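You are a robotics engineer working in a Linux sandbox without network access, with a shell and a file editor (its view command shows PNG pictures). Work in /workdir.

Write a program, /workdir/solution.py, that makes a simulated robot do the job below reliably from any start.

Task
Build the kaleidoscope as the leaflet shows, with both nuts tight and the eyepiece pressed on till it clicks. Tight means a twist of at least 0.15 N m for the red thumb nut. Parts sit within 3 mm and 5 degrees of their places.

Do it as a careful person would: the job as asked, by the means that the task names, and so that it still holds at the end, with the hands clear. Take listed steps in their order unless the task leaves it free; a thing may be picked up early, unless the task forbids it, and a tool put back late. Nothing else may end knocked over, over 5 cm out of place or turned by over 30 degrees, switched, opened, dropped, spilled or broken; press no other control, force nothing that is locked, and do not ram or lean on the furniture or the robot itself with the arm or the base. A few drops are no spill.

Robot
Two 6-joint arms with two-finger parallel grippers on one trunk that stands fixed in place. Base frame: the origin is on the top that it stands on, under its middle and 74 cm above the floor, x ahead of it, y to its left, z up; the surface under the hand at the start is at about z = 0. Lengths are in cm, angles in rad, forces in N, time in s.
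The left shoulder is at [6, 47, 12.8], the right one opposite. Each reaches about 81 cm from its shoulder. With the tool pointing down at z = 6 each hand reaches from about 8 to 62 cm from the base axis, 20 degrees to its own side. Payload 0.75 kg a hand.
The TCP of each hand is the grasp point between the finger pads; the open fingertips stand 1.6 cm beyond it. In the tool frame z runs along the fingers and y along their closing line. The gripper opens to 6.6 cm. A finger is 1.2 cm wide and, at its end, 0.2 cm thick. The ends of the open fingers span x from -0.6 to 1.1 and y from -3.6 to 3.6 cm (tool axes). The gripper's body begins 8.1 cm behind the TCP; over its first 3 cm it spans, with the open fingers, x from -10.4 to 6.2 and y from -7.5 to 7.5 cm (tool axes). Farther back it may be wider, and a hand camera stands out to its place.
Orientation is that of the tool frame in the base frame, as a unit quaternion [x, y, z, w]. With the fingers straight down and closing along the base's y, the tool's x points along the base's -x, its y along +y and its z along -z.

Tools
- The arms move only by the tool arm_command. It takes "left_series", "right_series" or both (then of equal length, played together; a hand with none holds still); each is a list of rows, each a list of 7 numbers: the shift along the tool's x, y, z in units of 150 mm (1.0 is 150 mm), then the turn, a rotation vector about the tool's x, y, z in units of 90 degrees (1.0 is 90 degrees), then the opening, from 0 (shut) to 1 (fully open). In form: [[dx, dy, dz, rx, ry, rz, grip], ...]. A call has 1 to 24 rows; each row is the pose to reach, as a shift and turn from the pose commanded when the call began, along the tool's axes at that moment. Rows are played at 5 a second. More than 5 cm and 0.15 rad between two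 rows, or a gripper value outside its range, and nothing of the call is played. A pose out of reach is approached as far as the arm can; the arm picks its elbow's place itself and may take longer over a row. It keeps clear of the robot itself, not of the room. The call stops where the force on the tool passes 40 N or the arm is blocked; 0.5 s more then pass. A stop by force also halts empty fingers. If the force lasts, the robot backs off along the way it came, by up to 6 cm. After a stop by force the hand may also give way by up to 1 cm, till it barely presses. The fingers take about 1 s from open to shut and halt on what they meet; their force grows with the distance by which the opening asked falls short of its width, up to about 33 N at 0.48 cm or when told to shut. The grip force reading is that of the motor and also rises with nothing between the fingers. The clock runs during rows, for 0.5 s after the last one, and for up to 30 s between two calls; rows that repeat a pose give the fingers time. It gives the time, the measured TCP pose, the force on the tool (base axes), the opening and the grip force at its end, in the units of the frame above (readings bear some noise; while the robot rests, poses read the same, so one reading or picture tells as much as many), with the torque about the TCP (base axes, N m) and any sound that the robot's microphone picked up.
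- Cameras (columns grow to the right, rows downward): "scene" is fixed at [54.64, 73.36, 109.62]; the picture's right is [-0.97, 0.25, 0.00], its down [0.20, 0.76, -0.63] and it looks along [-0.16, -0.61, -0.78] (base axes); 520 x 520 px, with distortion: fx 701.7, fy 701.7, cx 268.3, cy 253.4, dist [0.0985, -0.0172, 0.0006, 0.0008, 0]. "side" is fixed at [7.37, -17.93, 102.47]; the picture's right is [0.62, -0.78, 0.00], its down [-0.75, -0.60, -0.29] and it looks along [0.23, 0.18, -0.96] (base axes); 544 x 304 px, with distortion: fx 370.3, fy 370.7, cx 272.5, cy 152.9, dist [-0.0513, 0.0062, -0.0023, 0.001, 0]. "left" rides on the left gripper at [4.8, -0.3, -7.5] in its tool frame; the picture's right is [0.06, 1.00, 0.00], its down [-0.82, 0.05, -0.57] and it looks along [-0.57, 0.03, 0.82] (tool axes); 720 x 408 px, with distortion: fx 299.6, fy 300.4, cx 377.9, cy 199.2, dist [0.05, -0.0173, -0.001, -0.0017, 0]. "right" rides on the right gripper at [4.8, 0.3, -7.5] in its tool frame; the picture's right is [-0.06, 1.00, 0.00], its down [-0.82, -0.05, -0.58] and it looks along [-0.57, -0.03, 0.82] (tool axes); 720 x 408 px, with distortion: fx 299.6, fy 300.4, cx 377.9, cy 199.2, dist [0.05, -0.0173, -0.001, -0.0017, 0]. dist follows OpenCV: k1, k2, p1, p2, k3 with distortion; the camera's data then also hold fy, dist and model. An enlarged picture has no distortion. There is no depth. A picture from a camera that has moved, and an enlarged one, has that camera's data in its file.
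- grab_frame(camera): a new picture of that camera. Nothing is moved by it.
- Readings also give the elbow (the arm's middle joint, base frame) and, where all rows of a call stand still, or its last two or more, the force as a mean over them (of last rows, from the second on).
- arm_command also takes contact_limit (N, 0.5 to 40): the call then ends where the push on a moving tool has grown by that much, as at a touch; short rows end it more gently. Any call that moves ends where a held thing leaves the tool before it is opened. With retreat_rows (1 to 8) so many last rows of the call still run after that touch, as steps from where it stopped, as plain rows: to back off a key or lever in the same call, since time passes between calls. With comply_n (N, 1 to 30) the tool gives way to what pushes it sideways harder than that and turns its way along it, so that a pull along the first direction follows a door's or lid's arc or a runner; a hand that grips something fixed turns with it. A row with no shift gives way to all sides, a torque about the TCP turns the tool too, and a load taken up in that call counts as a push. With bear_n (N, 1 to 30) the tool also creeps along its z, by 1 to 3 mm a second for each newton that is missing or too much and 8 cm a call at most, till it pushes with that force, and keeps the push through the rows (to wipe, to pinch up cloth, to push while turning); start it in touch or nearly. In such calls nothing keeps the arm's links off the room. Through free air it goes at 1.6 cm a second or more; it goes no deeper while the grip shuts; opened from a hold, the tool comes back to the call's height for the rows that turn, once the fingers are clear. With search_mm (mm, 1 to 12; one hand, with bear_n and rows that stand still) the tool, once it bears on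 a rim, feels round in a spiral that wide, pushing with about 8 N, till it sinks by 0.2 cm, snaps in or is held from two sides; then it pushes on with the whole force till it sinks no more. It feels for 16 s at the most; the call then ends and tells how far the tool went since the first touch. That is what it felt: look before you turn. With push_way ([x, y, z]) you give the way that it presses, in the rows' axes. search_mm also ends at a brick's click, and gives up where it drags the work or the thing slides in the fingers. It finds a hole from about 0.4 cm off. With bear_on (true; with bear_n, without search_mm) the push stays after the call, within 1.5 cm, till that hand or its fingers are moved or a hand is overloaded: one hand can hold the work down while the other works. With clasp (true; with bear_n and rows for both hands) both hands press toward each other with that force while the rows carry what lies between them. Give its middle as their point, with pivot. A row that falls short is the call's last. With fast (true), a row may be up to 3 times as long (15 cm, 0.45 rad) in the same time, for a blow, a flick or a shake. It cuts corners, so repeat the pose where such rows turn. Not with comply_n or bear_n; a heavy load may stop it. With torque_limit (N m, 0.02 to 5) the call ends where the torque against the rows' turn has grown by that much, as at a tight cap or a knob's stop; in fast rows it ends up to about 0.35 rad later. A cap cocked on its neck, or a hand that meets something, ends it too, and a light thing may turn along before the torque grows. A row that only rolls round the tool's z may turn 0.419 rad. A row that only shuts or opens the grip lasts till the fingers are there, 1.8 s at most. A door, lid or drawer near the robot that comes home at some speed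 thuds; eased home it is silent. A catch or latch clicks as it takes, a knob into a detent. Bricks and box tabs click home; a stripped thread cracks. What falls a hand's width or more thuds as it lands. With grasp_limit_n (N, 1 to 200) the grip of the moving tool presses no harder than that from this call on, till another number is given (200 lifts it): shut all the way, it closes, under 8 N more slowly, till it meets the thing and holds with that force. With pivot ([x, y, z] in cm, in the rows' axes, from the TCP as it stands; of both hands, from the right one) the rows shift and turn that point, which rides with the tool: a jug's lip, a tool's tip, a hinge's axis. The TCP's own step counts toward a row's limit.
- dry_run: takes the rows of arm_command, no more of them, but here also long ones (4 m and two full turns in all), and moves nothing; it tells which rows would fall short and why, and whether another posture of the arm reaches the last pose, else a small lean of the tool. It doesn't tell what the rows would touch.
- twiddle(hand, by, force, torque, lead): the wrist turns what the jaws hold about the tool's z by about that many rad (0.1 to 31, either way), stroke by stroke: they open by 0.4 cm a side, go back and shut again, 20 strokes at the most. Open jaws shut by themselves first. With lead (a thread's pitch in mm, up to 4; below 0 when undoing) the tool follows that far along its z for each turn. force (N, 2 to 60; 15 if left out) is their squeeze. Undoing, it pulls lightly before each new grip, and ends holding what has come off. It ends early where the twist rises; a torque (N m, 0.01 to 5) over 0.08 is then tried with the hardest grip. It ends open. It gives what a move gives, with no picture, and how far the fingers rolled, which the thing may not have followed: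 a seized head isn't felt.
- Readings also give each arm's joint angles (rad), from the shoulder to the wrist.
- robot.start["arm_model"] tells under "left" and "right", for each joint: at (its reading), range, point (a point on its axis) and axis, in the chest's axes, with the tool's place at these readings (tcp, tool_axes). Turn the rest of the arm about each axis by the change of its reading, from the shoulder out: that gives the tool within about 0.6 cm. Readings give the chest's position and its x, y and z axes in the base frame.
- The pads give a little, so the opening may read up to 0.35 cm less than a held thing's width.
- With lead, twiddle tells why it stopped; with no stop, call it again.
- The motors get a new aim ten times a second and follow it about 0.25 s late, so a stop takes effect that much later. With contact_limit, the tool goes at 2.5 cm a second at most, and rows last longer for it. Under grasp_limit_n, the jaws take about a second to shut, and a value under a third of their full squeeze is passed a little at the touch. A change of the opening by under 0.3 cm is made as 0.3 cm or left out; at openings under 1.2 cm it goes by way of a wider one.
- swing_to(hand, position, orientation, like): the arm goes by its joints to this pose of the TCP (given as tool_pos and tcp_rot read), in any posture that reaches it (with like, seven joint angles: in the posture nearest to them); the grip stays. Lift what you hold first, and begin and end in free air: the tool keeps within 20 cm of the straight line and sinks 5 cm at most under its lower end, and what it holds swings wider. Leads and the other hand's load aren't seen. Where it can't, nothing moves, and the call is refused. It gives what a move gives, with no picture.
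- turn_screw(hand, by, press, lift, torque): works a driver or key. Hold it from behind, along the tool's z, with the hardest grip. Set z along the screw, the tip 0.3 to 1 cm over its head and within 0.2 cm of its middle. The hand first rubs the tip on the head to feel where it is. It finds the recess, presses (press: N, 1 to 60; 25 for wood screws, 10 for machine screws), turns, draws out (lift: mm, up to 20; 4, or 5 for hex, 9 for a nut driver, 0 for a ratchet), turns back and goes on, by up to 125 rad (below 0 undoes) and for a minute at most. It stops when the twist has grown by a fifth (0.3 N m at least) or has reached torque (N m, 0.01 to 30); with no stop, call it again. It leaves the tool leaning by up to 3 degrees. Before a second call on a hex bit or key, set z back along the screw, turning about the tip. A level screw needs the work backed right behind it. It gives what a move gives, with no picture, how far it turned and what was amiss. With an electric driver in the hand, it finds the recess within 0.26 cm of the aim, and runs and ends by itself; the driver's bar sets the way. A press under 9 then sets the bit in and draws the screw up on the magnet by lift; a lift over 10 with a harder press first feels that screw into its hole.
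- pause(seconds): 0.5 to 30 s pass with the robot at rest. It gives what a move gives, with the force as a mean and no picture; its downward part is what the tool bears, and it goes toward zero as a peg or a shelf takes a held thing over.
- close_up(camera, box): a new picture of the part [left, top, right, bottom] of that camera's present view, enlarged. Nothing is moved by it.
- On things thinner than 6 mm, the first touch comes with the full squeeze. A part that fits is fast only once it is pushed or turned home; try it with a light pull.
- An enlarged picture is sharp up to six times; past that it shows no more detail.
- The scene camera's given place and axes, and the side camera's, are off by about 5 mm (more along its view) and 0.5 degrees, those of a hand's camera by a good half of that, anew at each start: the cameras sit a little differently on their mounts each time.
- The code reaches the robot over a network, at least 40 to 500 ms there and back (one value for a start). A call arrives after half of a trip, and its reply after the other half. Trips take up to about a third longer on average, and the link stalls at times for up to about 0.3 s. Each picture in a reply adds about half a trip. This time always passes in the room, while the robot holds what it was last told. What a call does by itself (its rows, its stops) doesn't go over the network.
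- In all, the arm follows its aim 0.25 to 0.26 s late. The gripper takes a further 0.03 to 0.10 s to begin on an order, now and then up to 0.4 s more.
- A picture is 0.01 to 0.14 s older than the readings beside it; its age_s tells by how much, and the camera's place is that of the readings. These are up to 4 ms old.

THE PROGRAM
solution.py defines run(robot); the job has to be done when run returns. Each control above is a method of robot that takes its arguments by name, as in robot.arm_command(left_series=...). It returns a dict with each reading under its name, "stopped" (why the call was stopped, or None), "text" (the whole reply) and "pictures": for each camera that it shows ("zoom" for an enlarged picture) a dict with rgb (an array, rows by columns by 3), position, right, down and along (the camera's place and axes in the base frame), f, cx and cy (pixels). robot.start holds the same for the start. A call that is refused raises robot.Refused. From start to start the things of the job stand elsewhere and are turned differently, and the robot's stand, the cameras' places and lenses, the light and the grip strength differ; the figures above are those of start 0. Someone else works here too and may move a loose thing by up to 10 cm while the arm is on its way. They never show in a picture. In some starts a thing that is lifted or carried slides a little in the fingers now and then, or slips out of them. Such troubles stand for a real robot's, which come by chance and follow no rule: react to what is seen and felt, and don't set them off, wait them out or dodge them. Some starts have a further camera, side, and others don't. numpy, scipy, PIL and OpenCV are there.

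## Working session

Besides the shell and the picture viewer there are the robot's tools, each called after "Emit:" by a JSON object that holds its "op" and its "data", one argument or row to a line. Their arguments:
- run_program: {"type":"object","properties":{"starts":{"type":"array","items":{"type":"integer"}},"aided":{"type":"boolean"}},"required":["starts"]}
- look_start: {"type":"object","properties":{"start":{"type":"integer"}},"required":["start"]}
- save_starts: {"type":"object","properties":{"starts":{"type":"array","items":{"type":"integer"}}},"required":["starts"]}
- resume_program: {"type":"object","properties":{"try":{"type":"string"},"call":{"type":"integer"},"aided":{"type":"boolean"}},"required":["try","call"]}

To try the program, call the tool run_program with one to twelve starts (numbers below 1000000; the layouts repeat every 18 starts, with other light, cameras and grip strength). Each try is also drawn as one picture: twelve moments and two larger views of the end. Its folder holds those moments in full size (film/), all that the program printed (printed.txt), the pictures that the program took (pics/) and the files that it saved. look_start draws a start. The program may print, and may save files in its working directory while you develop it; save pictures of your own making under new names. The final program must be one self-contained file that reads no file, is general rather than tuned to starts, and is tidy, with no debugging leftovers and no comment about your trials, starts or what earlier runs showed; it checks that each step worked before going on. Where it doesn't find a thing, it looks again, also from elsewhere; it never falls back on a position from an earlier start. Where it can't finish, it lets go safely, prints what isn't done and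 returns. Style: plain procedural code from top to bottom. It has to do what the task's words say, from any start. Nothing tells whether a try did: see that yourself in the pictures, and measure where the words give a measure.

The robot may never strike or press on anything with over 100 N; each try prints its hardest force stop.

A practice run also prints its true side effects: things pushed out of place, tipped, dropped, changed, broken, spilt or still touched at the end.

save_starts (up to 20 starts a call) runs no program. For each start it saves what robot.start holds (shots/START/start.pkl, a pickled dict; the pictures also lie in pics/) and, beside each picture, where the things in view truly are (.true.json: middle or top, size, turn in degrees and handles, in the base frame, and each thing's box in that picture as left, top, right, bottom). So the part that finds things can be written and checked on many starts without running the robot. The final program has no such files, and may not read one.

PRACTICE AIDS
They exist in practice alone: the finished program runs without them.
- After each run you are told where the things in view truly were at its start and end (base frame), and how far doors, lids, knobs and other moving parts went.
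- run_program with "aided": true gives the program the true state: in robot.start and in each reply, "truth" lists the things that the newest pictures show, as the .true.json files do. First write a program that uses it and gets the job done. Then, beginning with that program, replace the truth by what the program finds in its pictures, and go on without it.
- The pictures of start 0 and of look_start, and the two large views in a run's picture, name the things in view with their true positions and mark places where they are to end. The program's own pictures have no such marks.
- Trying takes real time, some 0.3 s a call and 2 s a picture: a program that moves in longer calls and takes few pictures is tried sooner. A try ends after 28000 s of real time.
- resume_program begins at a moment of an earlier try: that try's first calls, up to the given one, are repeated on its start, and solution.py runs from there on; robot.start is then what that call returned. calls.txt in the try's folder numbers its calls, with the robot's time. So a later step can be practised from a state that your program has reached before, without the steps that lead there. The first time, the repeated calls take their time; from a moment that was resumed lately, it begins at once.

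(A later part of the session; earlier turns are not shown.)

```bash
cd /workdir && cat src/45_moves.py src/50_look.py src/55_find.py
```

```text
# ---------------------------------------------------------------- moving

def other(hand):
    return HANDS[1 - HANDS.index(hand)]


def read_pose(reply, hand):
    return frame(Rotation.from_quat(reply[hand + "_tcp_rot"]).as_matrix(), reply[hand + "_tool_pos"])


def set_reading(job, hand, T):
    arm = job.arms[hand]
    arm.joints = joints_for(arm, T)
    job.poses[hand] = true_pose(arm, arm.joints)
    if arm.load:
        job.poses[arm.load] = job.poses[hand] @ arm.load_pose


def take_readings(job, reply):
    for hand, arm in job.arms.items():
        set_reading(job, hand, read_pose(reply, hand))
        arm.gap, arm.joint_readings = reply[hand + "_finger_gap"], reply[hand + "_joint angles"]
    return reply


def play(job, hand, steps, **options):
    """Plays steps (turn and shift) from the commanded pose, and keeps track of the pose that is commanded afterwards."""
    arm = job.arms[hand]
    rows = [[*(step[3:] / 15).tolist(), *(step[:3] / (np.pi / 2)).tolist(), arm.opening / FULL_GAP] for step in steps]
    reply = take_readings(job, job.robot.arm_command(**{hand + "_series": rows}, **options))
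    arm.command = arm.command @ small_pose(steps[-1])
    if reply["stopped"] or "bear_n" in options:
        measured = "is now the measured one" in reply["text"]
        arm.command = links_at(arm, arm.joints - (0 if measured else sag_and_play(arm, arm.joints)[0]))[3]
        arm.command_known, arm.drift = False, np.zeros(6)
    return reply


def follow(job, hand, path, push=(0, 0, 0)):
    """Takes the joints along a path of readings. Each command leads its joint by the sag, the play and the push (N)."""
    arm = job.arms[hand]
    commands, before = [arm.command], arm.joints
    for q in path:
        sag, slack = sag_and_play(arm, q)
        yielding = SOFTNESS * (joint_slopes(arm, q)[3:].T @ (links_at(arm, q)[3][:3, :3].T @ push)) / 100
        lead = slack * np.clip((q + yielding - before) / (0.12 * DEG), -1, 1) + yielding - sag - arm.drift
        for aim in ([before, q] if len(commands) == 1 and len(path) > 1 else [q]):
            goal, last = links_at(arm, aim + lead)[3], commands[-1]
            step = pose_error(inv(last) @ goal)
            count = int(max(size(step[3:]) / 4.8, size(step[:3]) / 0.145)) + 1
            commands += [blend(last, goal, (k + 1) / count) for k in range(count)]
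        before = q
    commands.append(commands[-1])
    for first in range(1, len(commands), 20):
        reply = play(job, hand, [pose_error(inv(arm.command) @ T) for T in commands[first:first + 20]])
        if reply["stopped"]:
            break
    return reply


def straight(arm, A, B, stride):
    step = pose_error(inv(A) @ B)
    count = int(max(size(step[3:]) / stride, size(step[:3]) / (0.04 * stride))) + 1
    return [readings_for(arm, blend(A, B, (k + 1) / count)) for k in range(count)]


def joint_line(a, b):
    count = int(np.abs((b - a) * [13, 13, 13, 8, 8, 8]).max()) + 1
    return [a + (b - a) * (k + 1) / count for k in range(count)]


def glide(job, hand, goal, stride=1.5, **options):
    return follow(job, hand, straight(job.arms[hand], job.poses[hand], goal, stride), **options)


def settle(job, hand, goal, within=0.08, point=(0, 0, 0)):
    """Corrects the tool, in free air, till this point of it is where the goal pose wants it."""
    arm = job.arms[hand]
    for _ in range(5):
        miss = apply(job.poses[hand], point) - apply(goal, point)
        if size(miss * [1, 1, 0.5]) < within and size(turn_of(goal[:3, :3].T @ job.poses[hand][:3, :3])) < DEG:
            break
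        before = arm.joints
        if size(miss) > 0.9 or glide(job, hand, goal)["stopped"]:
            return False
        sag, slack = sag_and_play(arm, arm.joints)
        rest = joints_for(arm, arm.command) + sag + arm.drift
        arm.drift = np.clip(arm.drift + 0.35 * (arm.joints - np.clip(before, rest - slack, rest + slack)), -1.5 * DEG, 1.5 * DEG)
    return size(apply(job.poses[hand], point) - apply(goal, point)) < 0.3


def set_opening(job, hand, opening):
    job.arms[hand].opening = float(np.clip(opening, 0, FULL_GAP))
    return play(job, hand, [np.zeros(6)])


def roll(job, hand, angle, stride=0.41, **options):
    """Turns the last joint alone."""
    count = min(int(abs(angle) / stride) + 1, 24)
    return play(job, hand, [np.array([0, 0, angle * (k + 1) / count, 0, 0, 0]) for k in range(count)], **options)


def regain_command(job, hand):
    """After a stop the commanded pose is only guessed; a swing to the present pose makes it known again."""
    arm = job.arms[hand]
    if not arm.command_known:
        command = links_at(arm, arm.joints - sag_and_play(arm, arm.joints)[0])[3]
        try:
            take_readings(job, job.robot.swing_to(hand=hand, position=command[:3, 3].tolist(), like=arm.joint_readings,
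                                                  orientation=Rotation.from_matrix(command[:3, :3]).as_quat().tolist()))
            arm.command, arm.command_known, arm.drift = command, True, np.zeros(6)
        except job.robot.Refused:
            pass

# ---------------------------------------------------------------- pictures

def camera_pose(picture):
    u, _, vt = np.linalg.svd(np.stack([picture["right"], picture["down"], picture["along"]], 1))
    return frame(u @ vt, picture["position"])


def view_of(job, camera, picture):
    if camera in HANDS:
        set_reading(job, camera, camera_pose(picture) @ inv(job.arms[camera].read_mount))
    blockers = [body for arm in job.arms.values() for body in arm_bodies(arm, arm.joints, arm.gap)] + [TRUNK]
    return make_view(picture, camera, job.mounts[camera], blockers)


def full_view(job, camera):
    return view_of(job, camera, job.robot.grab_frame(camera=camera)["pictures"][camera])


def raw_pixels(job, camera, points):
    """Where points lie in a camera's own, distorted picture."""
    lens = job.robot.start["pictures"][camera]
    in_camera = apply(inv(job.poses[camera] @ job.mounts[camera]), points)
    rays = np.clip(in_camera[:, :2] / np.maximum(in_camera[:, 2:], 0.1), -1.3, 1.3)
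    k1, k2 = lens.get("dist", (0, 0))[:2]
    square = (rays ** 2).sum(1, keepdims=True)
    return rays * (1 + k1 * square + k2 * square ** 2) * lens["f"] + [lens["cx"], lens["cy"]]


def close_view(job, camera, points, margin=1.0):
    """An enlarged picture that holds these points, with a margin (cm) round them."""
    limit = np.array(job.robot.start["pictures"][camera]["rgb"].shape[1::-1])
    pixels = np.clip(raw_pixels(job, camera, (np.asarray(points)[:, None] + box_corners([-margin] * 3, [margin] * 3)).reshape(-1, 3)), 0, limit)
    half = limit * np.clip((np.ptp(pixels, axis=0) / limit).max(), 1 / 6, 1) / 2
    middle = np.clip((pixels.min(0) + pixels.max(0)) / 2, half, limit - half)
    box = np.concatenate([middle - half, middle + half]).round().astype(int).tolist()
    return view_of(job, camera, job.robot.close_up(camera=camera, box=box)["pictures"]["zoom"])


def looking_pose(job, hand, target, heading, elevation, distance, roll=0.0):
    """The tool pose from which the hand's camera has the target in the middle of its picture."""
    along = turn_z(heading) @ [np.cos(elevation), 0, -np.sin(elevation)]
    right = turn_z(heading) @ [0, 1, 0]
    R = np.stack([right, np.cross(along, right), along], 1) @ turn_z(roll)
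    return frame(R, target - along * distance) @ inv(job.mounts[hand])


# ---------------------------------------------------------------- calibration

def fit_mount(job, hand):
    """Finds where the hand's camera truly sits, from the edges of its own fingers."""
    view = full_view(job, hand)
    view.holder, view.mount, view.blockers = "camera", np.eye(4), []
    poses, shapes = {"camera": job.mounts[hand], hand: np.eye(4)}, {hand: hand_shape(job.arms[hand].gap)}
    ties = [tie("camera", hand, job.mounts[hand], 0.35, [0.2, 0.2, 0.4])]
    poses["camera"] = shifted(poses["camera"], -best_shift(view, hand, poses, shapes, 0.8)[0])
    fit = adjust(poses, shapes, [(view, hand)], ties)
    if match(fit, hand)[0] > 0.5:
        job.mounts[hand] = fit.poses["camera"]
    return match(fit, hand)[0]


def calibration_slopes(job, hand, q):
    """How a sighting of the foot changes with both arms' errors and with the foot's pose."""
    arm, slopes, first = job.arms[hand], np.zeros((6, 42)), 18 * HANDS.index(hand)
    back = inv(true_pose(arm, q))
    slopes[:, first:first + 18] = np.hstack([joint_slopes(arm, q), np.eye(6), adjoint(back @ frame(None, arm.shoulder))])
    slopes[:, 36:] = -adjoint(back @ job.poses["foot"])
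    return slopes


def calibrate(job, records):
    """Fits the arms' errors and the foot's pose to sightings of it; gives the normal matrix and the misfits."""
    prior = np.array(2 * ([3 * DEG] * 6 + [0.25 * DEG] * 3 + [0.08] * 3 + [0.3 * DEG] * 3 + [0.3, 0.3, 0.2])
                     + [0.01 * DEG] * 2 + [1, 10, 10, 0.01]) ** -2.0
    misfits = np.zeros(len(records))
    for _ in range(5):
        foot = job.poses["foot"]
        normal = np.diag(prior)
        right = -prior * np.concatenate([job.arms[hand].errors for hand in HANDS] + [pose_error(inv(levelled(foot, BOARD_TOP)) @ foot)])
        for k, (hand, q, hand_in_foot, weight) in enumerate(records):
            slopes = calibration_slopes(job, hand, q)
            error = pose_error(inv(true_pose(job.arms[hand], q)) @ foot @ hand_in_foot)
            misfits[k] = np.sqrt(error @ weight @ error)
            normal += slopes.T @ weight @ slopes
            right += slopes.T @ weight @ error
        step = np.linalg.solve(normal, right)
        job.arms["left"].errors += step[:18]
        job.arms["right"].errors += step[18:36]
        job.poses["foot"] = foot @ small_pose(step[36:])
    for hand, arm in job.arms.items():
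        job.poses[hand] = true_pose(arm, arm.joints)
    return normal, misfits



# ---------------------------------------------------------------- finding things

def covered(view, bodies, stuffs=None):
    """The pixels of a still view that these bodies cover, or only their solids of the given stuffs."""
    mask = np.zeros((view.height, view.width), np.uint8)
    for shape, T in bodies:
        to_camera = inv(view.mount) @ T
        for solid in shape.solids:
            corners = apply(to_camera, solid.corners)
            front, back = corners[corners[:, 2] > 1][:, None], corners[corners[:, 2] <= 1]
            if len(front) and (stuffs is None or solid.stuff in stuffs) and (solid.planes @ inv(to_camera)[:, 3]).max() > 0:
                cuts = front + (back - front) * (1 - front[..., 2:]) / (back[:, 2:] - front[..., 2:])
                outline = project(view, np.vstack([front[:, 0], cuts.reshape(-1, 3)]))
                cv2.fillConvexPoly(mask, cv2.convexHull(outline.round().astype(np.int32)), 1)
    return mask


def sampled(view, image, points):
    """The values of an image at points in space (rows by columns of them); zero outside the picture."""
    back = inv(view.mount).astype(np.float32)
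    in_camera = points.astype(np.float32) @ back[:3, :3].T + back[:3, 3]
    return cv2.remap(image, project(view, in_camera).astype(np.float32), None, cv2.INTER_LINEAR)


def balance(job, view):
    """Scales a still view's colours so that the felt, the least warm large surface before the robot, is grey."""
    spots = np.mgrid[5:60:1.5, -35:35:1.5, 1:2][..., 0].transpose(1, 2, 0)
    free = view.free
    if "board" in job.poses:
        spots = apply(job.poses["board"], np.mgrid[-24:4:1.0, -29:29:1.0, 1:2][..., 0].transpose(1, 2, 0))
        free = free * (1 - covered(view, [(job.shapes["leaflet"], job.poses["leaflet"])]))
    colours = sampled(view, view.image, spots)[sampled(view, free, spots) > 0.99]
    colours = colours[(colours.min(1) > 60) & (colours[:, 0] > 0.87 * colours[:, 2])]
    if len(colours) > 100:
        order = np.argsort(colours[:, 0] / colours[:, 2])
        job.greys[view.camera] = np.median(colours[order[len(order) // 10:len(order) // 3]], axis=0)
    view.image *= FELT_LEVEL / job.greys.get(view.camera, FELT_LEVEL)


def stuff_maps(job, views, name, stuff):
    """For each view: the likeness to a stuff and the weight of each pixel. Known things that look alike don't count."""
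    known = [(job.shapes[n], job.poses[n]) for n in job.poses if n in job.shapes and n != name]
    maps = []
    for view in views:
        taken = covered(view, known, (stuff, PAPER, ORANGE))
        weight = view.free * (1 - cv2.dilate(taken, np.ones((5, 5))))
        maps.append(np.dstack([likeness(view.image, stuff) * weight, weight]))
    return maps


def evidence(views, maps, points):
    """The mean likeness of points in space, over the views that show them."""
    sums = sum(sampled(view, values, points) for view, values in zip(views, maps))
    return sums[..., 0] / (sums[..., 1] + 1.5)


def shell_points(shape, stuff, band, rng):
    """Points inside the solids of this stuff and in a band round them, with weights that make a contrast of the two."""
    solids = [solid for solid in shape.solids if solid.stuff == stuff]
    corners = np.vstack([solid.corners for solid in solids])
    points = rng.uniform(corners.min(0) - band, corners.max(0) + band, (6000, 3))
    depth = np.min([(points @ solid.planes[:, :3].T + solid.planes[:, 3]).max(1) for solid in solids], axis=0)
    inner, outer = points[(depth < 0) & (depth > -band)][:130], points[(depth > 0) & (depth < band)][:130]
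    return np.vstack([inner, outer]), np.concatenate([np.full(len(inner), 1 / len(inner)), np.full(len(outer), -1 / len(outer))])


def resting_turns(name):
    if name in ("board", "foot", "arm"):
        return [turn_z(heading * DEG) for heading in range(0, 180, 10)]
    lying = [turn_z(heading * DEG) @ turn_y(np.pi / 2) for heading in range(0, 360, 15 if name in ("tube", "prism") else 45)]
    return [np.eye(3), turn_y(np.pi)] + lying * ("wheel" not in name)


def rough_poses(job, views, maps, name, shell, cells, pitch, lifts):
    """Tries a body in each of its resting turns on each cell of a grid, and gives the best of these poses."""
    shape, (points, weights) = job.shapes[name], shell
    ground = ground_at(job, cells) if name in PARTS else np.full(cells.shape[:2], BOARD_TOP * (name == "foot"))
    reach = int(np.linalg.norm(points, axis=1).max() / pitch) + 2
    layers, found = {}, []
    for R, lift in product(resting_turns(name), lifts):
        height = lift - (shape.cloud @ R[2]).min() * (name in PARTS)
        score = np.zeros(cells.shape[:2], np.float32)
        for (i, j, k), weight in zip(np.round((points @ R.T + UP * height) / pitch).astype(int), weights):
            if k not in layers:
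                layers[k] = np.pad(evidence(views, maps, cells + (ground + k * pitch)[..., None] * UP), reach, mode="edge")
            score += weight * layers[k][reach + i:reach + i + score.shape[0], reach + j:reach + j + score.shape[1]]
        peaks = np.argwhere((score == cv2.dilate(score, np.ones((7, 7)))) & (score > 0.03))
        found += [(score[i, j], frame(R, cells[i, j] + UP * (ground[i, j] + height))) for i, j in peaks]
    return sorted(found, key=lambda item: -item[0])


def middle_of(job, name, T):
    return apply(T, UP * job.shapes[name].cloud[:, 2].max() / 2)


def fit_loose(job, views, name, T, slack=0.35):
    """Fits a loose part's edges to still views, starting from this pose. Gives the pose, the match and the length of edge seen."""
    about = frame(T[:3, :3].T, middle_of(job, name, np.eye(4)))
    ties = [tie(name, "base", T, [8, 8, 20], [0.6, 0.6, 0.2], about)]
    fit = adjust({**job.poses, name: T}, job.shapes, [(view, name) for view in views], ties, slack)
    return (fit.poses[name], *match(fit, name))


def best_views(views, point, count):
    """The views that show a point largest."""
    scales = [view.f / size(point - view.mount[:3, 3]) * sampled(view, view.free, point[None, None])[0, 0] for view in views]
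    return [views[k] for k in np.argsort(scales)[::-1][:count] if scales[k] > 0]
```

```bash
cd /workdir && cat src/60_plan.py src/62_survey.py
```

```text
# ---------------------------------------------------------------- keeping clear of things

LIFT = 3.5
BACK = frame(None, [0, 0, -4.0])


def points_of(job, name):
    return apply(job.poses[name], job.shapes[name].cloud)


def ground_at(job, points, margin=0.0):
    on_board = (np.abs(apply(inv(job.poses["board"]), points)[..., :2]) < np.array([25, 30]) + margin).all(-1)
    return np.maximum(np.where(on_board, BOARD_TOP, 0.0), job.lowest)


def obstacles(job, hand, name=None, pose=None):
    """Points on all that this hand has to keep clear of, with the part called name at the given pose."""
    poses = {**job.poses, name: pose}
    arm, neighbour = job.arms[hand], job.arms[other(hand)]
    bodies = [(job.shapes[n], poses[n]) for n in poses if n in job.shapes and (n != arm.load or n == name)]
    bodies += arm_bodies(neighbour, neighbour.joints, neighbour.gap) + arm_bodies(arm, arm.joints, arm.gap)[3:] + [TRUNK]
    return cKDTree(np.vstack([apply(T, shape.cloud) for shape, T in bodies] + [job.clutter]))


def clearances(job, tree, shape, T, enough):
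    """How far each solid of a body is from the obstacles and the ground, up to enough."""
    rooms, back = [], inv(T)
    for solid in shape.solids:
        middle, room = apply(T, solid.middle), enough
        if middle[2] - solid.radius - enough < max(BOARD_TOP, job.lowest):
            corners = apply(T, solid.corners)
            room = min(room, (corners[:, 2] - ground_at(job, corners, 0.4)).min())
        near = tree.query_ball_point(middle, solid.radius + enough, return_sorted=False)
        if near:
            room = min(room, (apply(back, tree.data[near]) @ solid.planes[:, :3].T + solid.planes[:, 3]).max(1).min())
        rooms.append(room)
    return np.array(rooms)


def room_at(job, hand, tree, q, enough):
    arm = job.arms[hand]
    T = true_pose(arm, q)
    room = clearances(job, tree, hand_shape(round(max(arm.gap, arm.opening), 1)), T, enough).min()
    return min(room, clearances(job, tree, job.shapes[arm.load], T @ arm.load_pose, enough).min()) if arm.load else room


def raised(arm, T, height):
    q = readings_for(arm, shifted(T, UP * height))
    return q + max(0.25 - q[2], 0) * np.array([0, -0.5, 1, 0, -0.5, 0])


def travel(job, hand, goal, margin=1.6):
    """Goes to a pose by the lowest free way. Tells whether it got there with all that it held."""
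    arm = job.arms[hand]
    regain_command(job, hand)
    tree, first, last = obstacles(job, hand), arm.joints, readings_for(arm, goal)
    rises = sorted(product((0, 3, 7, 12, 18), (0, 3, 7, 12, 18), (0, 0.25, 0.6)), key=lambda r: r[0] + 0.8 * r[1] + 30 * r[2])
    for wanted, (rise, descent, arch) in product((margin, margin / 2.5), rises):
        a, b = raised(arm, job.poses[hand], rise), raised(arm, goal, descent)
        if rise * (np.abs(a - first).max() > 1.2) or descent * (np.abs(b - last).max() > 1.2):
            continue
        top = (a + b) / 2 - [0, arch, 0, 0, 0, 0]
        across = joint_line(a, top) + joint_line(top, b) if arch else joint_line(a, b)
        up = joint_line(first, a) + [a] if rise else []
        down = [b] + joint_line(b, last) if descent else []
        legs = ((across[::-1] + [a], wanted), (up, room_at(job, hand, tree, first, wanted) - 0.3),
                (down, room_at(job, hand, tree, last, wanted) - 0.3))
        if all(room_at(job, hand, tree, q, wanted) >= needed for leg, needed in legs for q in leg):
            return not follow(job, hand, up + across + down)["stopped"]
    return False


# ---------------------------------------------------------------- choosing grips

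def grips(name, awkward):
    """How a part can be held: the tool's pose in its frame, the width gripped, the spare openings and the least room allowed.

    The awkward grips, by the very top or from end to end, are for a part that lies in a tight place.
    """
    spec, result = PARTS[name], []
    leans = range(-45, 46, 15) if "wheel" in name or name == "arm" else range(-150, 151, 15)
    for side, lean in product((0, 180) if name == "arm" else (0,), leans):
        R = tool_turn(side * DEG, lean * DEG)
        T = frame(R, UP * spec.holds[abs(lean) > 90] - R @ PAD)
        result.append(SimpleNamespace(pose=T, width=spec.width, spares=(1.7, 0.8), least=0.15, cost=abs(lean) / 60))
        if awkward and lean % 90 == 0:
            back = 0.6 if "nut" in name and lean == 0 else 0.25
            result.append(SimpleNamespace(pose=T @ frame(None, -UP * back), width=spec.width, spares=(0.8, 0.35), least=-0.2, cost=4))
    if awkward and name in ("spacer", "mirror", "axle nut", "post nut"):
        for sign in (-1, 1):
            R = np.array([[0, 0, 1], [sign, 0, 0], [0, sign, 0]])
            result.append(SimpleNamespace(pose=frame(R, UP * 0.9 - R @ PAD), width=1.85, spares=(1.7, 0.8), least=0.15, cost=2))
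    return result


def crowding(job, tree, grip, opening, stations):
    """The cost of what is near the hand at these poses; the fingers may come nearer than the rest of it."""
    shape = hand_shape(opening)
    fingers = np.isin(np.arange(len(shape.solids)), (0, 2))
    rooms = np.full(len(fingers), 1.5)
    for T in stations:
        rooms = np.minimum(rooms, clearances(job, tree, shape, T, 1.5))
        if (rooms < np.where(fingers, grip.least, 0.25)).any():
            return np.inf
    return np.where(fingers, 0.25 * np.maximum(1 / (rooms + 0.15 - grip.least) - 1.6, 0), 1 / rooms.clip(0.2) - 1 / 1.5).sum()


def ways_to_hold(job, name, pose, rise, choice):
    """For each hand and grip that can hold a part at this pose: the best spin about the part's axis, opening and cost."""
    ways = {}
    for hand, arm in job.arms.items():
        tree = obstacles(job, hand, name, pose)
        for k, grip in enumerate(choice):
            options = []
            for spin in [0.0] if name == "arm" else np.arange(24) * 15 * DEG:
                T = pose @ frame(turn_z(spin)) @ grip.pose
                if T[2, 2] < 0.05 and abs(T[2, 1]) < 0.6 and apply(T, [[6.2, 0, -7], [-9.4, 0, -10]])[:, 2].min() > 0.5:
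                    stations = [T, T @ BACK, shifted(T, UP * rise)]
                    postures = [joints_for(arm, S) for S in stations]
                    if np.ptp(postures, axis=0).max() < 1:
                        cost = max(strain(arm, q) for q in postures) + 2 * abs(T[2, 1])
                        stations += [shifted(T, UP * rise * share) for share in (0.25, 0.6)]
                        options += [(cost + 0.7 * n, spin, spare, stations) for n, spare in enumerate(grip.spares)]
            best = np.inf
            for cost, spin, spare, stations in sorted(options, key=lambda option: option[0]):
                if cost < best - 0.2:
                    opening = min(round(grip.width + spare, 1), FULL_GAP)
                    cost += crowding(job, tree, grip, opening, stations)
                    if cost < best:
                        best, ways[hand, k] = cost, SimpleNamespace(cost=cost, spin=spin, opening=opening, grip=grip)
    return ways


def best_move(picks, stops):
    """The cheapest way to take a part in one grip from where it is to one of the stops."""
    moves = [SimpleNamespace(cost=pick.cost + pick.grip.cost + stop.ways[key].cost + stop.to_go, hand=key[0], place=stop.place,
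                             grip=frame(turn_z(pick.spin)) @ pick.grip.pose, spin=stop.ways[key].spin - pick.spin,
                             width=pick.grip.width, opening=pick.opening, release=stop.ways[key].opening)
             for stop in stops for key, pick in picks.items() if key in stop.ways]
    return min(moves, key=lambda move: move.cost, default=None)


def free_spots(job, name, count):
    """Level places for a part, clear of all else and handy for both arms."""
    grid = np.array(list(product(np.arange(10, 50, 2.0), np.arange(-30, 31, 2.0), [0.0])))
    radius = np.linalg.norm(job.shapes[name].cloud[:, :2], axis=1).max()
    radius = max(radius, job.shapes[name].cloud[:, 2].max() / 2) + 1.5
    grid[:, 2] = ground_at(job, grid, radius)
    grid = grid[grid[:, 2] == ground_at(job, grid, -radius)]
    things = np.vstack([points_of(job, n) for n in job.poses if n in job.shapes and n != name] + [job.clutter, apply(TRUNK[1], TRUNK[0].cloud)])
    room = cKDTree(things[things[:, 2] < 14, :2]).query(grid[:, :2])[0] - radius
    farthest = np.max([np.linalg.norm((grid - arm.shoulder)[:, :2], axis=1) for arm in job.arms.values()], axis=0)
    merit = np.where(room > 0, np.minimum(room, 6) - 0.4 * np.maximum(farthest - 54, 0), -np.inf)
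    spots = []
    while len(spots) < count and merit.max() > -np.inf:
        spots.append(grid[merit.argmax()])
        merit[np.linalg.norm(grid - spots[-1], axis=1) < 10] = -np.inf
    return spots


def lying_poses(job, name, spot):
    cloud = job.shapes[name].cloud
    middle = spot + UP * np.linalg.norm(cloud[:, :2], axis=1).max()
    return [frame(turn_z(heading) @ turn_y(np.pi / 2), middle) @ frame(None, -UP * cloud[:, 2].max() / 2)
            for heading in np.arange(8) * np.pi / 4]


def seat_of(job, name):
    return job.poses[PARTS[name].host] @ PARTS[name].seat


def plan_move(job, name, awkward=False):
    """The next move of a part: to its seat if one grip does that, else to a place from where it can be taken further."""
    spec, choice = PARTS[name], grips(name, awkward)
    picks = ways_to_hold(job, name, job.poses[name], LIFT, choice)
    puts = ways_to_hold(job, name, shifted(seat_of(job, name), UP * spec.short), spec.entry + 1.5, choice)
    stops = [SimpleNamespace(place=None, ways=puts, to_go=0.0)]
    move = best_move(picks, stops)
    if picks and puts and (not move or move.cost > 6):
        spots = free_spots(job, name, 5)
        rounds = [[frame(turn_z(k * np.pi / 2), spot) for spot in spots for k in range(4 if name == "arm" else 1)]]
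        if "wheel" not in name and name != "arm":
            rounds += [lying_poses(job, name, spot) for spot in spots[:3]]
        for places in rounds:
            for place in places:
                ways = ways_to_hold(job, name, place, LIFT, choice)
                onward = best_move(ways, stops)
                if onward:
                    stops.append(SimpleNamespace(place=place, ways=ways, to_go=onward.cost + 1))
            move = best_move(picks, stops)
            if move and move.cost < 10:
                break
    return move if move or awkward else plan_move(job, name, True)


# ---------------------------------------------------------------- looking round

def viewpoints(job, hand, targets, margin):
    """Free postures from which the hand's camera looks at one of the targets."""
    arm, tree, rng, found = job.arms[hand], obstacles(job, hand), job.rng, []
    for _ in range(2500):
        T = looking_pose(job, hand, rng.choice(targets), rng.uniform(-np.pi, np.pi), rng.uniform(20, 80) * DEG,
                         rng.uniform(24, 34), rng.normal(0, 0.25))
        q = joints_for(arm, T)
        if T[2, 3] > 18 and abs(q[5]) < 2.6 and strain(arm, q) < 1.6 and room_at(job, hand, tree, q, margin) >= margin:
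            found.append(q)
            if len(found) == 70:
                break
    return found


def calibrate_arms(job):
    """Each hand looks at the foot from the postures that tell most about its joints' errors."""
    records, noise = [], np.diag([0.12 * DEG] * 3 + [0.04] * 3) ** 2
    for hand, arm in job.arms.items():
        choice, first = viewpoints(job, hand, [apply(job.poses["foot"], UP * 4)], 5), len(records)
        for _ in range(min(9, len(choice))):
            spread = np.linalg.inv(calibrate(job, records)[0])
            gains = [np.linalg.slogdet(noise + slopes @ spread @ slopes.T)[1] - 0.5 * np.abs(q - arm.joints).max()
                     for q in choice for slopes in [calibration_slopes(job, hand, q)]]
            if not travel(job, hand, true_pose(arm, choice.pop(int(np.argmax(gains)))), 4):
                continue
            radius = 3.5 if len(records) - first < 2 else 1.2
            view, poses = close_view(job, hand, points_of(job, "foot")[::20], 0.75 * radius), dict(job.poses)
            poses["foot"] = shifted(poses["foot"], best_shift(view, "foot", poses, job.shapes, radius)[0])
            ties = [tie("foot", "base", poses["foot"], 3, 2)]
            fit = adjust(adjust(poses, job.shapes, [(view, "foot")], ties, 0.7).poses, job.shapes, [(view, "foot")], ties, 0.15)
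            if match(fit, "foot")[0] > SURE:
                hand_in_foot = inv(fit.poses["foot"]) @ job.poses[hand]
                carry = adjoint(inv(hand_in_foot))
                records.append((hand, arm.joints, hand_in_foot, np.linalg.inv(2 * carry @ fit.covariance @ carry.T + noise)))
            if len(records) - first == 5:
                break
        calibrate(job, records)
        stand_by(job, hand)
    return calibrate(job, records)[1]


def still_view(job, camera):
    """A whole picture, placed in the base frame, that stays of use after the hand has moved on."""
    view = full_view(job, camera)
    view.holder, view.mount = "base", job.poses[camera] @ view.mount
    return view


def sighting_gain(job, hand, q, cells):
    """What a picture from this posture would tell about the place of a thing in each cell."""
    arm = job.arms[hand]
    camera = true_pose(arm, q) @ job.mounts[hand]
    x, y, z = apply(inv(camera), cells).T
    bodies = arm_bodies(arm, q, FULL_GAP)[:1] + [(job.shapes[name], job.poses[name]) for name in ("leaflet", "foot")]
    seen = (np.abs(x) < z) & (np.abs(y) < 0.58 * z) & ~hidden(cells, camera[:3, 3], bodies)
    rays = unit(cells - camera[:3, 3])
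    return (np.eye(3) - rays[:, :, None] * rays[:, None]) * (seen * (30 / np.maximum(z, 20)) ** 2)[:, None, None]


def look_round(job, around, radius, count):
    """Pictures of all within radius of a point: from the fixed cameras, and from count postures of the free hands."""
    cells = np.array(list(product(np.arange(6, 64, 4.0), np.arange(-62, 52, 4.0), [2.0])))
    reach = np.array([np.linalg.norm((cells - arm.shoulder)[:, :2], axis=1) for arm in job.arms.values()]).min(0)
    cells = cells[(reach > 12) & (reach < 70) & (np.linalg.norm((cells - around)[:, :2], axis=1) < radius)]
    hands = [hand for hand in HANDS if not job.arms[hand].load]
    options = []
    for hand in hands:
        job.arms[hand].opening = FULL_GAP
        stand_by(job, hand)
        options += [(hand, q, sighting_gain(job, hand, q, cells)) for q in (viewpoints(job, hand, cells, 3) if len(cells) else [])]
    views = [still_view(job, camera) for camera in job.mounts]
    known, chosen = 0.15 * np.eye(3) + sum(sighting_gain(job, hand, job.arms[hand].joints, cells) for hand in HANDS), []
    for _ in range(min(count, len(options))):
        chosen.append(options.pop(int(np.argmax([np.linalg.slogdet(known + gain)[1].sum() for _, _, gain in options]))))
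        known = known + chosen[-1][2]
    for hand in hands:
        arm, postures = job.arms[hand], [q for h, q, _ in chosen if h == hand]
        while postures:
            postures.sort(key=lambda q: -len(joint_line(arm.joints, q)))
            if travel(job, hand, true_pose(arm, postures.pop()), 2.5):
                views.append(still_view(job, hand))
        stand_by(job, hand)
    return views
```

```bash
cd /workdir && cat src/70_work.py src/80_run.py exp/h3.py exp/stub.py exp/e12.py exp/e13.py
```

```text
# ---------------------------------------------------------------- close looks

def carry_mounted(job):
    for name, seat in job.seats.items():
        job.poses[name] = job.poses[PARTS[name].host] @ seat


def tie_for(job, hand, name):
    """What is known of a body's pose: it is held, seated, the foot, or lies where it was last seen."""
    arm, T = job.arms[hand], job.poses[name]
    if name == arm.load:
        return tie(name, hand, arm.load_pose, [2, 6, 3], [0.3, 0.12, 0.3], inv(arm.load_pose) @ frame(None, PAD))
    if name == "foot":
        return tie(name, "base", levelled(T, BOARD_TOP), [0.25, 0.25, 2], [0.5, 0.5, 0.12])
    if name in job.seats:
        play = (2.5, [0.15, 0.15, 0.4]) if name == job.doubted else PARTS[name].play
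        return tie(name, PARTS[name].host, job.seats[name], *play)
    middle = frame(T[:3, :3].T, UP * job.shapes[name].cloud[:, 2].max() / 2)
    return tie(name, "base", T, [1, 1, 8], [0.8, 0.8, 0.12], middle)


def in_view(job, camera, point):
    x, y, z = apply(inv(job.poses[camera] @ job.mounts[camera]), point)
    return abs(x) < z and abs(y) < 0.6 * z


def sight(job, hand, names):
    """Fits these bodies to new pictures from both hands, as seen from this hand. Gives how well each of them matches."""
    arm, watcher = job.arms[hand], other(hand)
    for name in list(names):
        while name in job.seats and PARTS[name].host not in names:
            name = PARTS[name].host
            names = [name] + names
    points = np.vstack([points_of(job, name)[::9] for name in names])
    cameras = [hand] + [watcher] * bool("foot" in names and in_view(job, watcher, points.mean(0)))
    views = [close_view(job, camera, points) for camera in cameras]
    ties = [tie_for(job, hand, name) for name in names] + [tie(watcher, "base", job.poses[watcher], 0.2, 0.1)]
    poses = dict(job.poses)
    if names[0] != arm.load:
        shift = best_shift(views[-1], names[0], poses, job.shapes, 1.5)[0]
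        along = (poses[cameras[-1]] @ views[-1].mount)[:3, 3] - poses[names[0]][:3, 3]
        shift -= along * shift[2] / max(along[2], 0.4 * size(along))
        for name in [names[0]] + list(job.seats) * (names[0] == "foot"):
            poses[name] = shifted(poses[name], shift)
    fit = adjust(poses, job.shapes, [(view, name) for view in views for name in names], ties, 0.3)
    matches = {name: match(fit, name)[0] for name in names}
    for name in names:
        if matches[name] > SURE and name == arm.load:
            arm.load_pose = inv(job.poses[hand]) @ fit.poses[name]
        elif matches[name] > SURE and name in job.seats:
            job.seats[name] = inv(fit.poses[PARTS[name].host]) @ fit.poses[name]
        if matches[name] > SURE:
            job.poses[name] = fit.poses[name]
    carry_mounted(job)
    return matches


def stand_by(job, hand):
    """Takes a hand aside, to where its camera watches the foot."""
    heading = -80 * DEG if hand == "left" else 80 * DEG
    goal = looking_pose(job, hand, job.poses["foot"][:3, 3] + UP * 7, heading, 33 * DEG, 44)
    if size(goal[:3, 3] - job.poses[hand][:3, 3]) > 4 and not job.arms[hand].load:
        job.arms[hand].opening = FULL_GAP
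        travel(job, hand, goal)


def lose(job, name):
    job.last_seen[name] = job.poses.pop(name)[:3, 3]
    job.seats.pop(name, None)
    for arm in job.arms.values():
        if arm.load == name:
            arm.load = None


# ---------------------------------------------------------------- handling parts

def grips_it(job, hand):
    arm = job.arms[hand]
    return abs(arm.gap - arm.load_width + 0.12) < 0.4


def let_go(job, hand, opening):
    arm = job.arms[hand]
    arm.load, arm.opening = None, opening
    follow(job, hand, [arm.joints])
    glide(job, hand, job.poses[hand] @ BACK)


def pick_up(job, name, move):
    """Takes a part and lifts it. If it isn't where it was seen, it is noted as moved or lost."""
    hand, arm = move.hand, job.arms[move.hand]
    arm.opening, arm.load_width, planned = move.opening, move.width, job.poses[name] @ move.grip
    if not travel(job, hand, planned @ BACK):
        return False
    if sight(job, hand, [name])[name] <= SURE:
        lose(job, name)
        return False
    goal = job.poses[name] @ move.grip
    if size(goal[:3, 3] - planned[:3, 3]) > 0.8:
        return False
    if not glide(job, hand, goal)["stopped"] and settle(job, hand, goal, 0.12):
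        set_opening(job, hand, 0)
    if grips_it(job, hand):
        arm.load, arm.load_pose = name, inv(job.poses[hand]) @ job.poses[name]
        glide(job, hand, shifted(job.poses[hand], UP * LIFT), 1.0)
        if grips_it(job, hand):
            return True
    else:
        let_go(job, hand, move.opening)
    lose(job, name)
    return False


def put_down(job, hand, name, place, opening):
    """Sets the held part down at a place on the table or the board."""
    arm = job.arms[hand]
    if travel(job, hand, shifted(place @ inv(arm.load_pose), UP * 2.5)) and grips_it(job, hand):
        sight(job, hand, [name])
        glide(job, hand, shifted(place @ inv(arm.load_pose), UP * 0.3))
        glide(job, hand, shifted(place @ inv(arm.load_pose), UP * -0.15), 0.8)
        job.poses[name] = shifted(job.poses[name], UP * (place[2, 3] - job.poses[name][2, 3]))
        let_go(job, hand, opening)


def height_over_seat(job, name):
    return (inv(seat_of(job, name)) @ job.poses[name])[2, 3]


def lower_in(job, hand, name, goal):
    """Lowers the held part in short steps; where it catches on a rim, the hand feels for the way in."""
    spec, arm = PARTS[name], job.arms[hand]
    for height in list(np.arange(spec.entry - 0.6, spec.short + 0.1, -1.4)) + [spec.short - 0.2]:
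        stopped = glide(job, hand, goal(height), 0.8)["stopped"]
        if not grips_it(job, hand):
            return False
        if stopped or height_over_seat(job, name) > height + 0.42:
            play(job, hand, [np.zeros(6)], bear_n=8, search_mm=4, push_way=(arm.command[:3, :3].T @ -UP).tolist())
            break
    return grips_it(job, hand) and height_over_seat(job, name) < spec.short + 0.3


def insert(job, hand, name, spin):
    """Brings the held part over its seat and lowers it in."""
    spec, arm = PARTS[name], job.arms[hand]

    def goal(height):
        return seat_of(job, name) @ frame(turn_z(spin), UP * height) @ inv(arm.load_pose)

    for _ in range(4):
        planned = goal(spec.entry + 1.7)
        if strain(arm, joints_for(arm, planned)) == np.inf or not travel(job, hand, planned) or not grips_it(job, hand):
            return False
        matches = sight(job, hand, [spec.host, name])
        if matches["foot"] <= SURE and not find_foot_again(job):
            return False
        if min(matches.values()) <= SURE or size(goal(spec.entry + 1.7)[:3, 3] - planned[:3, 3]) > 1.2:
            continue
        glide(job, hand, goal(spec.entry + 0.35))
        settle(job, hand, goal(spec.entry + 0.35), point=arm.load_pose[:3, 3])
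        if lower_in(job, hand, name, goal):
            return True
        if not grips_it(job, hand):
            return False
        glide(job, hand, shifted(job.poses[hand], UP * (spec.entry + 1.7 - height_over_seat(job, name))), 0.8)
    return False


def is_seated(job, hand, name, height):
    """Looks whether a part stands straight in its seat, about this height over it."""
    job.doubted = name
    matches = sight(job, hand, [name])
    job.doubted = None
    off = inv(PARTS[name].seat) @ job.seats[name]
    return matches[name] > SURE and size(off[:2, 3]) < 0.25 and abs(off[2, 3] - height) < 0.25 and lean_of(off) < 4 * DEG


def screw_down(job, name):
    """Turns a nut that stands on its thread, stroke by stroke, till the twist shows that it is tight."""
    def goal(hand, height=0.0):
        arm, nut = job.arms[hand], apply(seat_of(job, name), UP * (height_over_seat(job, name) + height + 0.35 + TIP))
        q = readings_for(arm, frame(tool_turn(0), nut) @ small_pose(arm.errors[6:12]))
        return true_pose(arm, np.append(q[:5], -2.8))

    hand = min(HANDS, key=lambda h: size(job.poses[name][:3, 3] - job.arms[h].shoulder))
    arm = job.arms[hand]
    stand_by(job, other(hand))
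    arm.opening, arm.load_width = 3.6, PARTS[name].width
    if not travel(job, hand, goal(hand, 3)):
        return False
    for stroke in range(14):
        if min(sight(job, hand, [name]).values()) <= SURE:
            break
        glide(job, hand, goal(hand))
        settle(job, hand, goal(hand))
        set_opening(job, hand, 0)
        if not grips_it(job, hand):
            break
        if height_over_seat(job, name) > 0.5:
            follow(job, hand, [arm.joints], push=-UP * 4)
        reply = roll(job, hand, 2.8 - arm.joints[5], torque_limit=0.25)
        if reply["stopped"]:
            let_go(job, hand, 3.4)
            return is_seated(job, hand, name, 0.0)
        set_opening(job, hand, 3.3)
        roll(job, hand, -2.8 - arm.joints[5])
    let_go(job, hand, 3.4)
    return False


# ---------------------------------------------------------------- the job

def new_job(robot):
    start = robot.start
    job = SimpleNamespace(robot=robot, arms={hand: new_arm(start, hand) for hand in HANDS}, shapes=all_shapes(),
                          poses={"base": np.eye(4)}, mounts={}, seats={}, last_seen={}, doubted=None,
                          clutter=np.zeros((0, 3)), lowest=13.0, rng=np.random.default_rng(0))
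    for camera, picture in start["pictures"].items():
        job.mounts[camera] = job.arms[camera].read_mount if camera in HANDS else np.eye(4)
        job.poses[camera] = camera_pose(picture)
    take_readings(job, start)
    return job


def clear_the_view(job):
    for hand, arm in job.arms.items():
        regain_command(job, hand)
        side = np.sign(arm.shoulder[1])
        follow(job, hand, joint_line(arm.joints, readings_for(arm, frame(tool_turn(-side), [27, 40 * side, 27]))))
        fit_mount(job, hand)


def mount_part(job, name):
    """Takes a part from wherever it is to its seat. Tells whether it is seen there."""
    spec = PARTS[name]
    for _ in range(12):
        if name not in job.poses and not search_for(job, name):
            return False
        move = plan_move(job, name)
        if move is None:
            lose(job, name)
            continue
        hand = move.hand
        stand_by(job, other(hand))
        if not pick_up(job, name, move):
            continue
        if move.place is not None:
            put_down(job, hand, name, move.place @ frame(turn_z(move.spin)), move.release)
        elif insert(job, hand, name, move.spin):
            height = height_over_seat(job, name)
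            job.seats[name] = spec.seat @ frame(turn_z(move.spin), UP * min(height, spec.short))
            let_go(job, hand, move.release)
            carry_mounted(job)
            if is_seated(job, hand, name, spec.short if "nut" in name else 0.0):
                return True
            lose(job, name)
        if job.arms[hand].load:
            set_aside(job, hand, name)
    return False


# ======== dev harness
import pickle, time, os
np.set_printoptions(precision=2,suppress=True,linewidth=200)
TRUE={'spacer':'black spacer','mirror':'round mirror','blue wheel':'blue glass wheel','orange wheel':'orange glass wheel','arm':'wooden arm','tube':'brass tube','prism':'mirror prism','axle nut':'red thumb nut','post nut':'red thumb nut','eyepiece':'black eyepiece'}
DEV=SimpleNamespace(t=0,n=0,job=None,fits=0,verbose=True,truth=None,depth=0,save=True)
class Count:
    def __init__(s,r): s.r=r; s.start=r.start; s.Refused=r.Refused; DEV.truth=r.start.get('truth')
    def __getattr__(s,k):
        f=getattr(s.r,k)
        def g(**kw):
            DEV.n+=1; r=f(**kw); DEV.last=r; DEV.t=r.get('t',DEV.t)
            if r.get('truth'): DEV.truth=r['truth']
            ex=[l for l in r['text'].split('\n') if l and not l.startswith(('left','right','chest','t:','truth'))] if k not in('grab_frame','close_up') else []
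            if ex: say('   !',k,ex)
            return r
        return g
def say(*a): print('%4.0f #%d'%(DEV.t,DEV.n),' '*DEV.depth,*a,flush=True)
def pack(v):
    d=dict(v.__dict__); d['image']=cv2.imencode('.jpg',np.clip(v.image+.5,0,255).astype(np.uint8),[cv2.IMWRITE_JPEG_QUALITY,95,cv2.IMWRITE_JPEG_SAMPLING_FACTOR,cv2.IMWRITE_JPEG_SAMPLING_FACTOR_444])[1]
    return {k:x for k,x in d.items() if k in('image','f','centre','width','height','holder','mount','blockers','camera')}
def store(tag,**d):
    DEV.fits+=1
    if DEV.save: pickle.dump(d,open('d%03d_%s.pkl'%(DEV.fits,tag.replace(' ','_')),'wb'))
    return DEV.fits
def truth_now(job,name):
    for c in ('scene','side'):
        if c in job.mounts and DEV.truth:
            r=job.robot.grab_frame(camera=c); L=[t for t in r.get('truth',[]) if t['name']==TRUE.get(name,'kaleidoscope '+name)]
            if L:
                t=min(L,key=lambda t:size(np.array(t['centre'])-job.poses[name][:3,3]) if name in job.poses else 0); return t['centre'],t['yaw'],t['tilt'],t['foot_top_z']
def brief(x):
    if isinstance(x,dict) and 'text' in x: return 'stop' if x['stopped'] else 'ok'
    if isinstance(x,dict): return {k:round(float(v),2) for k,v in x.items()}
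    if isinstance(x,SimpleNamespace) and hasattr(x,'grip'): return '%s lean %.0f cost %.1f open %.1f place %s'%(x.hand,np.arccos(np.clip(-x.grip[2,2],-1,1))/DEG,x.cost,x.opening,None if x.place is None else (x.place[:3,3],round(lean_of(x.place)/DEG)))
    if isinstance(x,list) and len(x)>6: return len(x)
    if isinstance(x,np.ndarray) and x.shape==(4,4): return x[:3,3]
    if isinstance(x,list) and x and not isinstance(x[0],str): return len(x)
    return x if not callable(x) else ''
def trace(*names,only_false=False):
    for n in names:
        def w(f,n=n):
            def g(job,*a,**k):
                DEV.depth+=1; t=time.process_time()
                try: r=f(job,*a,**k)
                finally: DEV.depth-=1
                if not only_false or not r: say(n,*[brief(x) for x in a],'->',brief(r),'cpu %.1f'%(time.process_time()-t))
                return r
            return g
        if n in globals(): globals()[n]=w(globals()[n])
def state(job,h):
    r=DEV.last; return 'F %s T %s gap %s'%(r.get(h+'_contact_force'),r.get(h+'_ft_torque'),r.get(h+'_finger_gap'))
_adjust=adjust
def adjust(poses,shapes,sightings,ties,slack=.25):
    fit=_adjust(poses,shapes,sightings,ties,slack); DEV.fit=(poses,sightings,ties,fit); return fit
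_sight=sight
def sight(job,hand,names,*a,**k):
    before=dict(job.poses); m=_sight(job,hand,names,*a,**k); poses,si,ties,fit=DEV.fit; V=list({id(v):v for v,_ in si}.values())
    n=store('sight_'+names[-1],views=[pack(v) for v in V],before=before,start=poses,after=fit.poses,names=list(m),ties=ties,matches=m)
    o=[]
    for x in m:
        e=pose_error(inv(before[x])@fit.poses[x]); o.append('%s %.2f/%.0f mm%s deg%s'%(x,m[x],match(fit,x)[1],((fit.poses[x][:3,3]-before[x][:3,3])*10).round(1),(e[:3]/DEG).round(1)))
    say(' sight d%d'%n,hand,' | '.join(o)); return m
_glide=glide
def glide(job,hand,goal,stride=1.5,**k):
    r=_glide(job,hand,goal,stride,**k)
    if stride==.8: L=job.arms[hand].load; say('  glide err mm',((job.poses[hand][:3,3]-goal[:3,3])*10).round(1),'over seat %.2f'%height_over_seat(job,L) if L else '',state(job,hand))
    return r
_settle=settle
def settle(job,hand,goal,*a,**k):
    n=DEV.n; r=_settle(job,hand,goal,*a,**k); say('  settle',r,DEV.n-n,((job.poses[hand][:3,3]-goal[:3,3])*10).round(1)); return r
_roll=roll
def roll(job,hand,angle,*a,**k):
    t=DEV.t; q=job.arms[hand].joints[5]; p=job.poses[hand][:3,3]; r=_roll(job,hand,angle,*a,**k)
    if angle>0: say('  roll %.2f went %.2f in %.1fs'%(angle,job.arms[hand].joints[5]-q,DEV.t-t),((job.poses[hand][:3,3]-p)*10).round(1),state(job,hand))
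    return r
_seated=is_seated
def is_seated(job,hand,name,height):
    r=_seated(job,hand,name,height); off=inv(PARTS[name].seat)@job.seats[name]; say('is_seated',name,r,off[:3,3],'lean %.1f yaw %.1f'%(lean_of(off)/DEG,heading_of(off[:3,0])/DEG),'truth',truth_now(job,name),'foot',truth_now(job,'foot')); return r
_look=look_round
def look_round(job,*a):
    V=_look(job,*a); say('look_round d%d'%store('round',views=[pack(v) for v in V],poses=dict(job.poses),truth=job.robot.start.get('truth'),now=DEV.truth),len(V)); return V
trace('mount_part','plan_move','pick_up','put_down','insert','screw_down','calibrate_arms','search_for','set_aside','press_on','find_foot_again','lose','fit_mount')
trace('travel',only_false=True)
def variant():
    for k in range(99):
        try: os.mkdir('/tmp/var/%d'%k); print('VARIANT',k); return k
        except FileExistsError: pass

SURE=0.45
def likeness(c,s): return np.ones(c.shape[:-1])
def search_for(job,name): return False
def find_foot_again(job): return False
def set_aside(job,hand,name): raise RuntimeError('set aside')
def begin(robot,parts=True):
    job=new_job(Count(robot)); th=robot.start['truth']; g=lambda n:[t for t in th if t['name']==n]
    clear_the_view(job); V=[still_view(job,c) for c in job.mounts]; store('first',views=[pack(v) for v in V],cameras=list(job.mounts),truth=th)
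    th=th+[t for t in DEV.truth if not any(u['name']==t['name'] and size(np.subtract(u['centre'],t['centre']))<1 for u in th)]
    b=g('kaleidoscope board')[0]; job.poses['board']=job.poses['leaflet']=frame(turn_z((b['yaw']+90)*DEG),[*b['centre'][:2],0]); f=g('kaleidoscope foot')[0]; F=job.poses['foot']=frame(turn_z(f['yaw']*DEG),[*f['centre'][:2],1])
    calibrate_arms(job); look_round(job,np.array([30,-5,0]),70,8); job.lowest=0; bias=job.poses['foot']@inv(F); say('bias',pose_error(inv(F)@job.poses['foot']))
    for n,tn in TRUE.items():
        if parts and len(g(tn))>(n=='post nut'):
            t=g(tn)[n=='post nut']; H=job.shapes[n].cloud[:,2].max()
            job.poses[n]=bias@frame(turn_z((t['yaw']+90*(n=='prism'))*DEG)@turn_y(t['tilt']*DEG),t['centre'])@frame(None,[0,0,-H/2])
    return job

def run(robot):
    job=begin(robot)
    mount_part(job,'arm') and mount_part(job,'post nut') and screw_down(job,'post nut')
    say('arm',truth_now(job,'arm'),job.seats['arm'][:3,3],heading_of(job.seats['arm'][:3,0])/DEG)
    mount_part(job,'tube')
    for name in ('prism','eyepiece'):
        m=plan_move(job,name); h=m.hand; stand_by(job,other(h)); arm=job.arms[h]
        if not pick_up(job,name,m): break
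        ok=insert(job,h,name,m.spin); say(truth_now(job,name),truth_now(job,'tube'))
        job.seats[name]=inv(job.poses['tube'])@job.poses[name]
        if name=='eyepiece':
            P=job.poses[h]
            for f in (6,12,18,24,30,0):
                follow(job,h,[readings_for(arm,P)],push=-UP*f); say('push',f,((job.poses[h][:3,3]-P[:3,3])*10).round(1),state(job,h),truth_now(job,name))
        let_go(job,h,m.release); is_seated(job,h,name,0)
    for h in HANDS: stand_by(job,h)
    sight(job,'left',['eyepiece','prism'])

def run(robot):
    job=begin(robot,False)
    store('arms',errors={h:a.errors for h,a in job.arms.items()},mounts=job.mounts)
```

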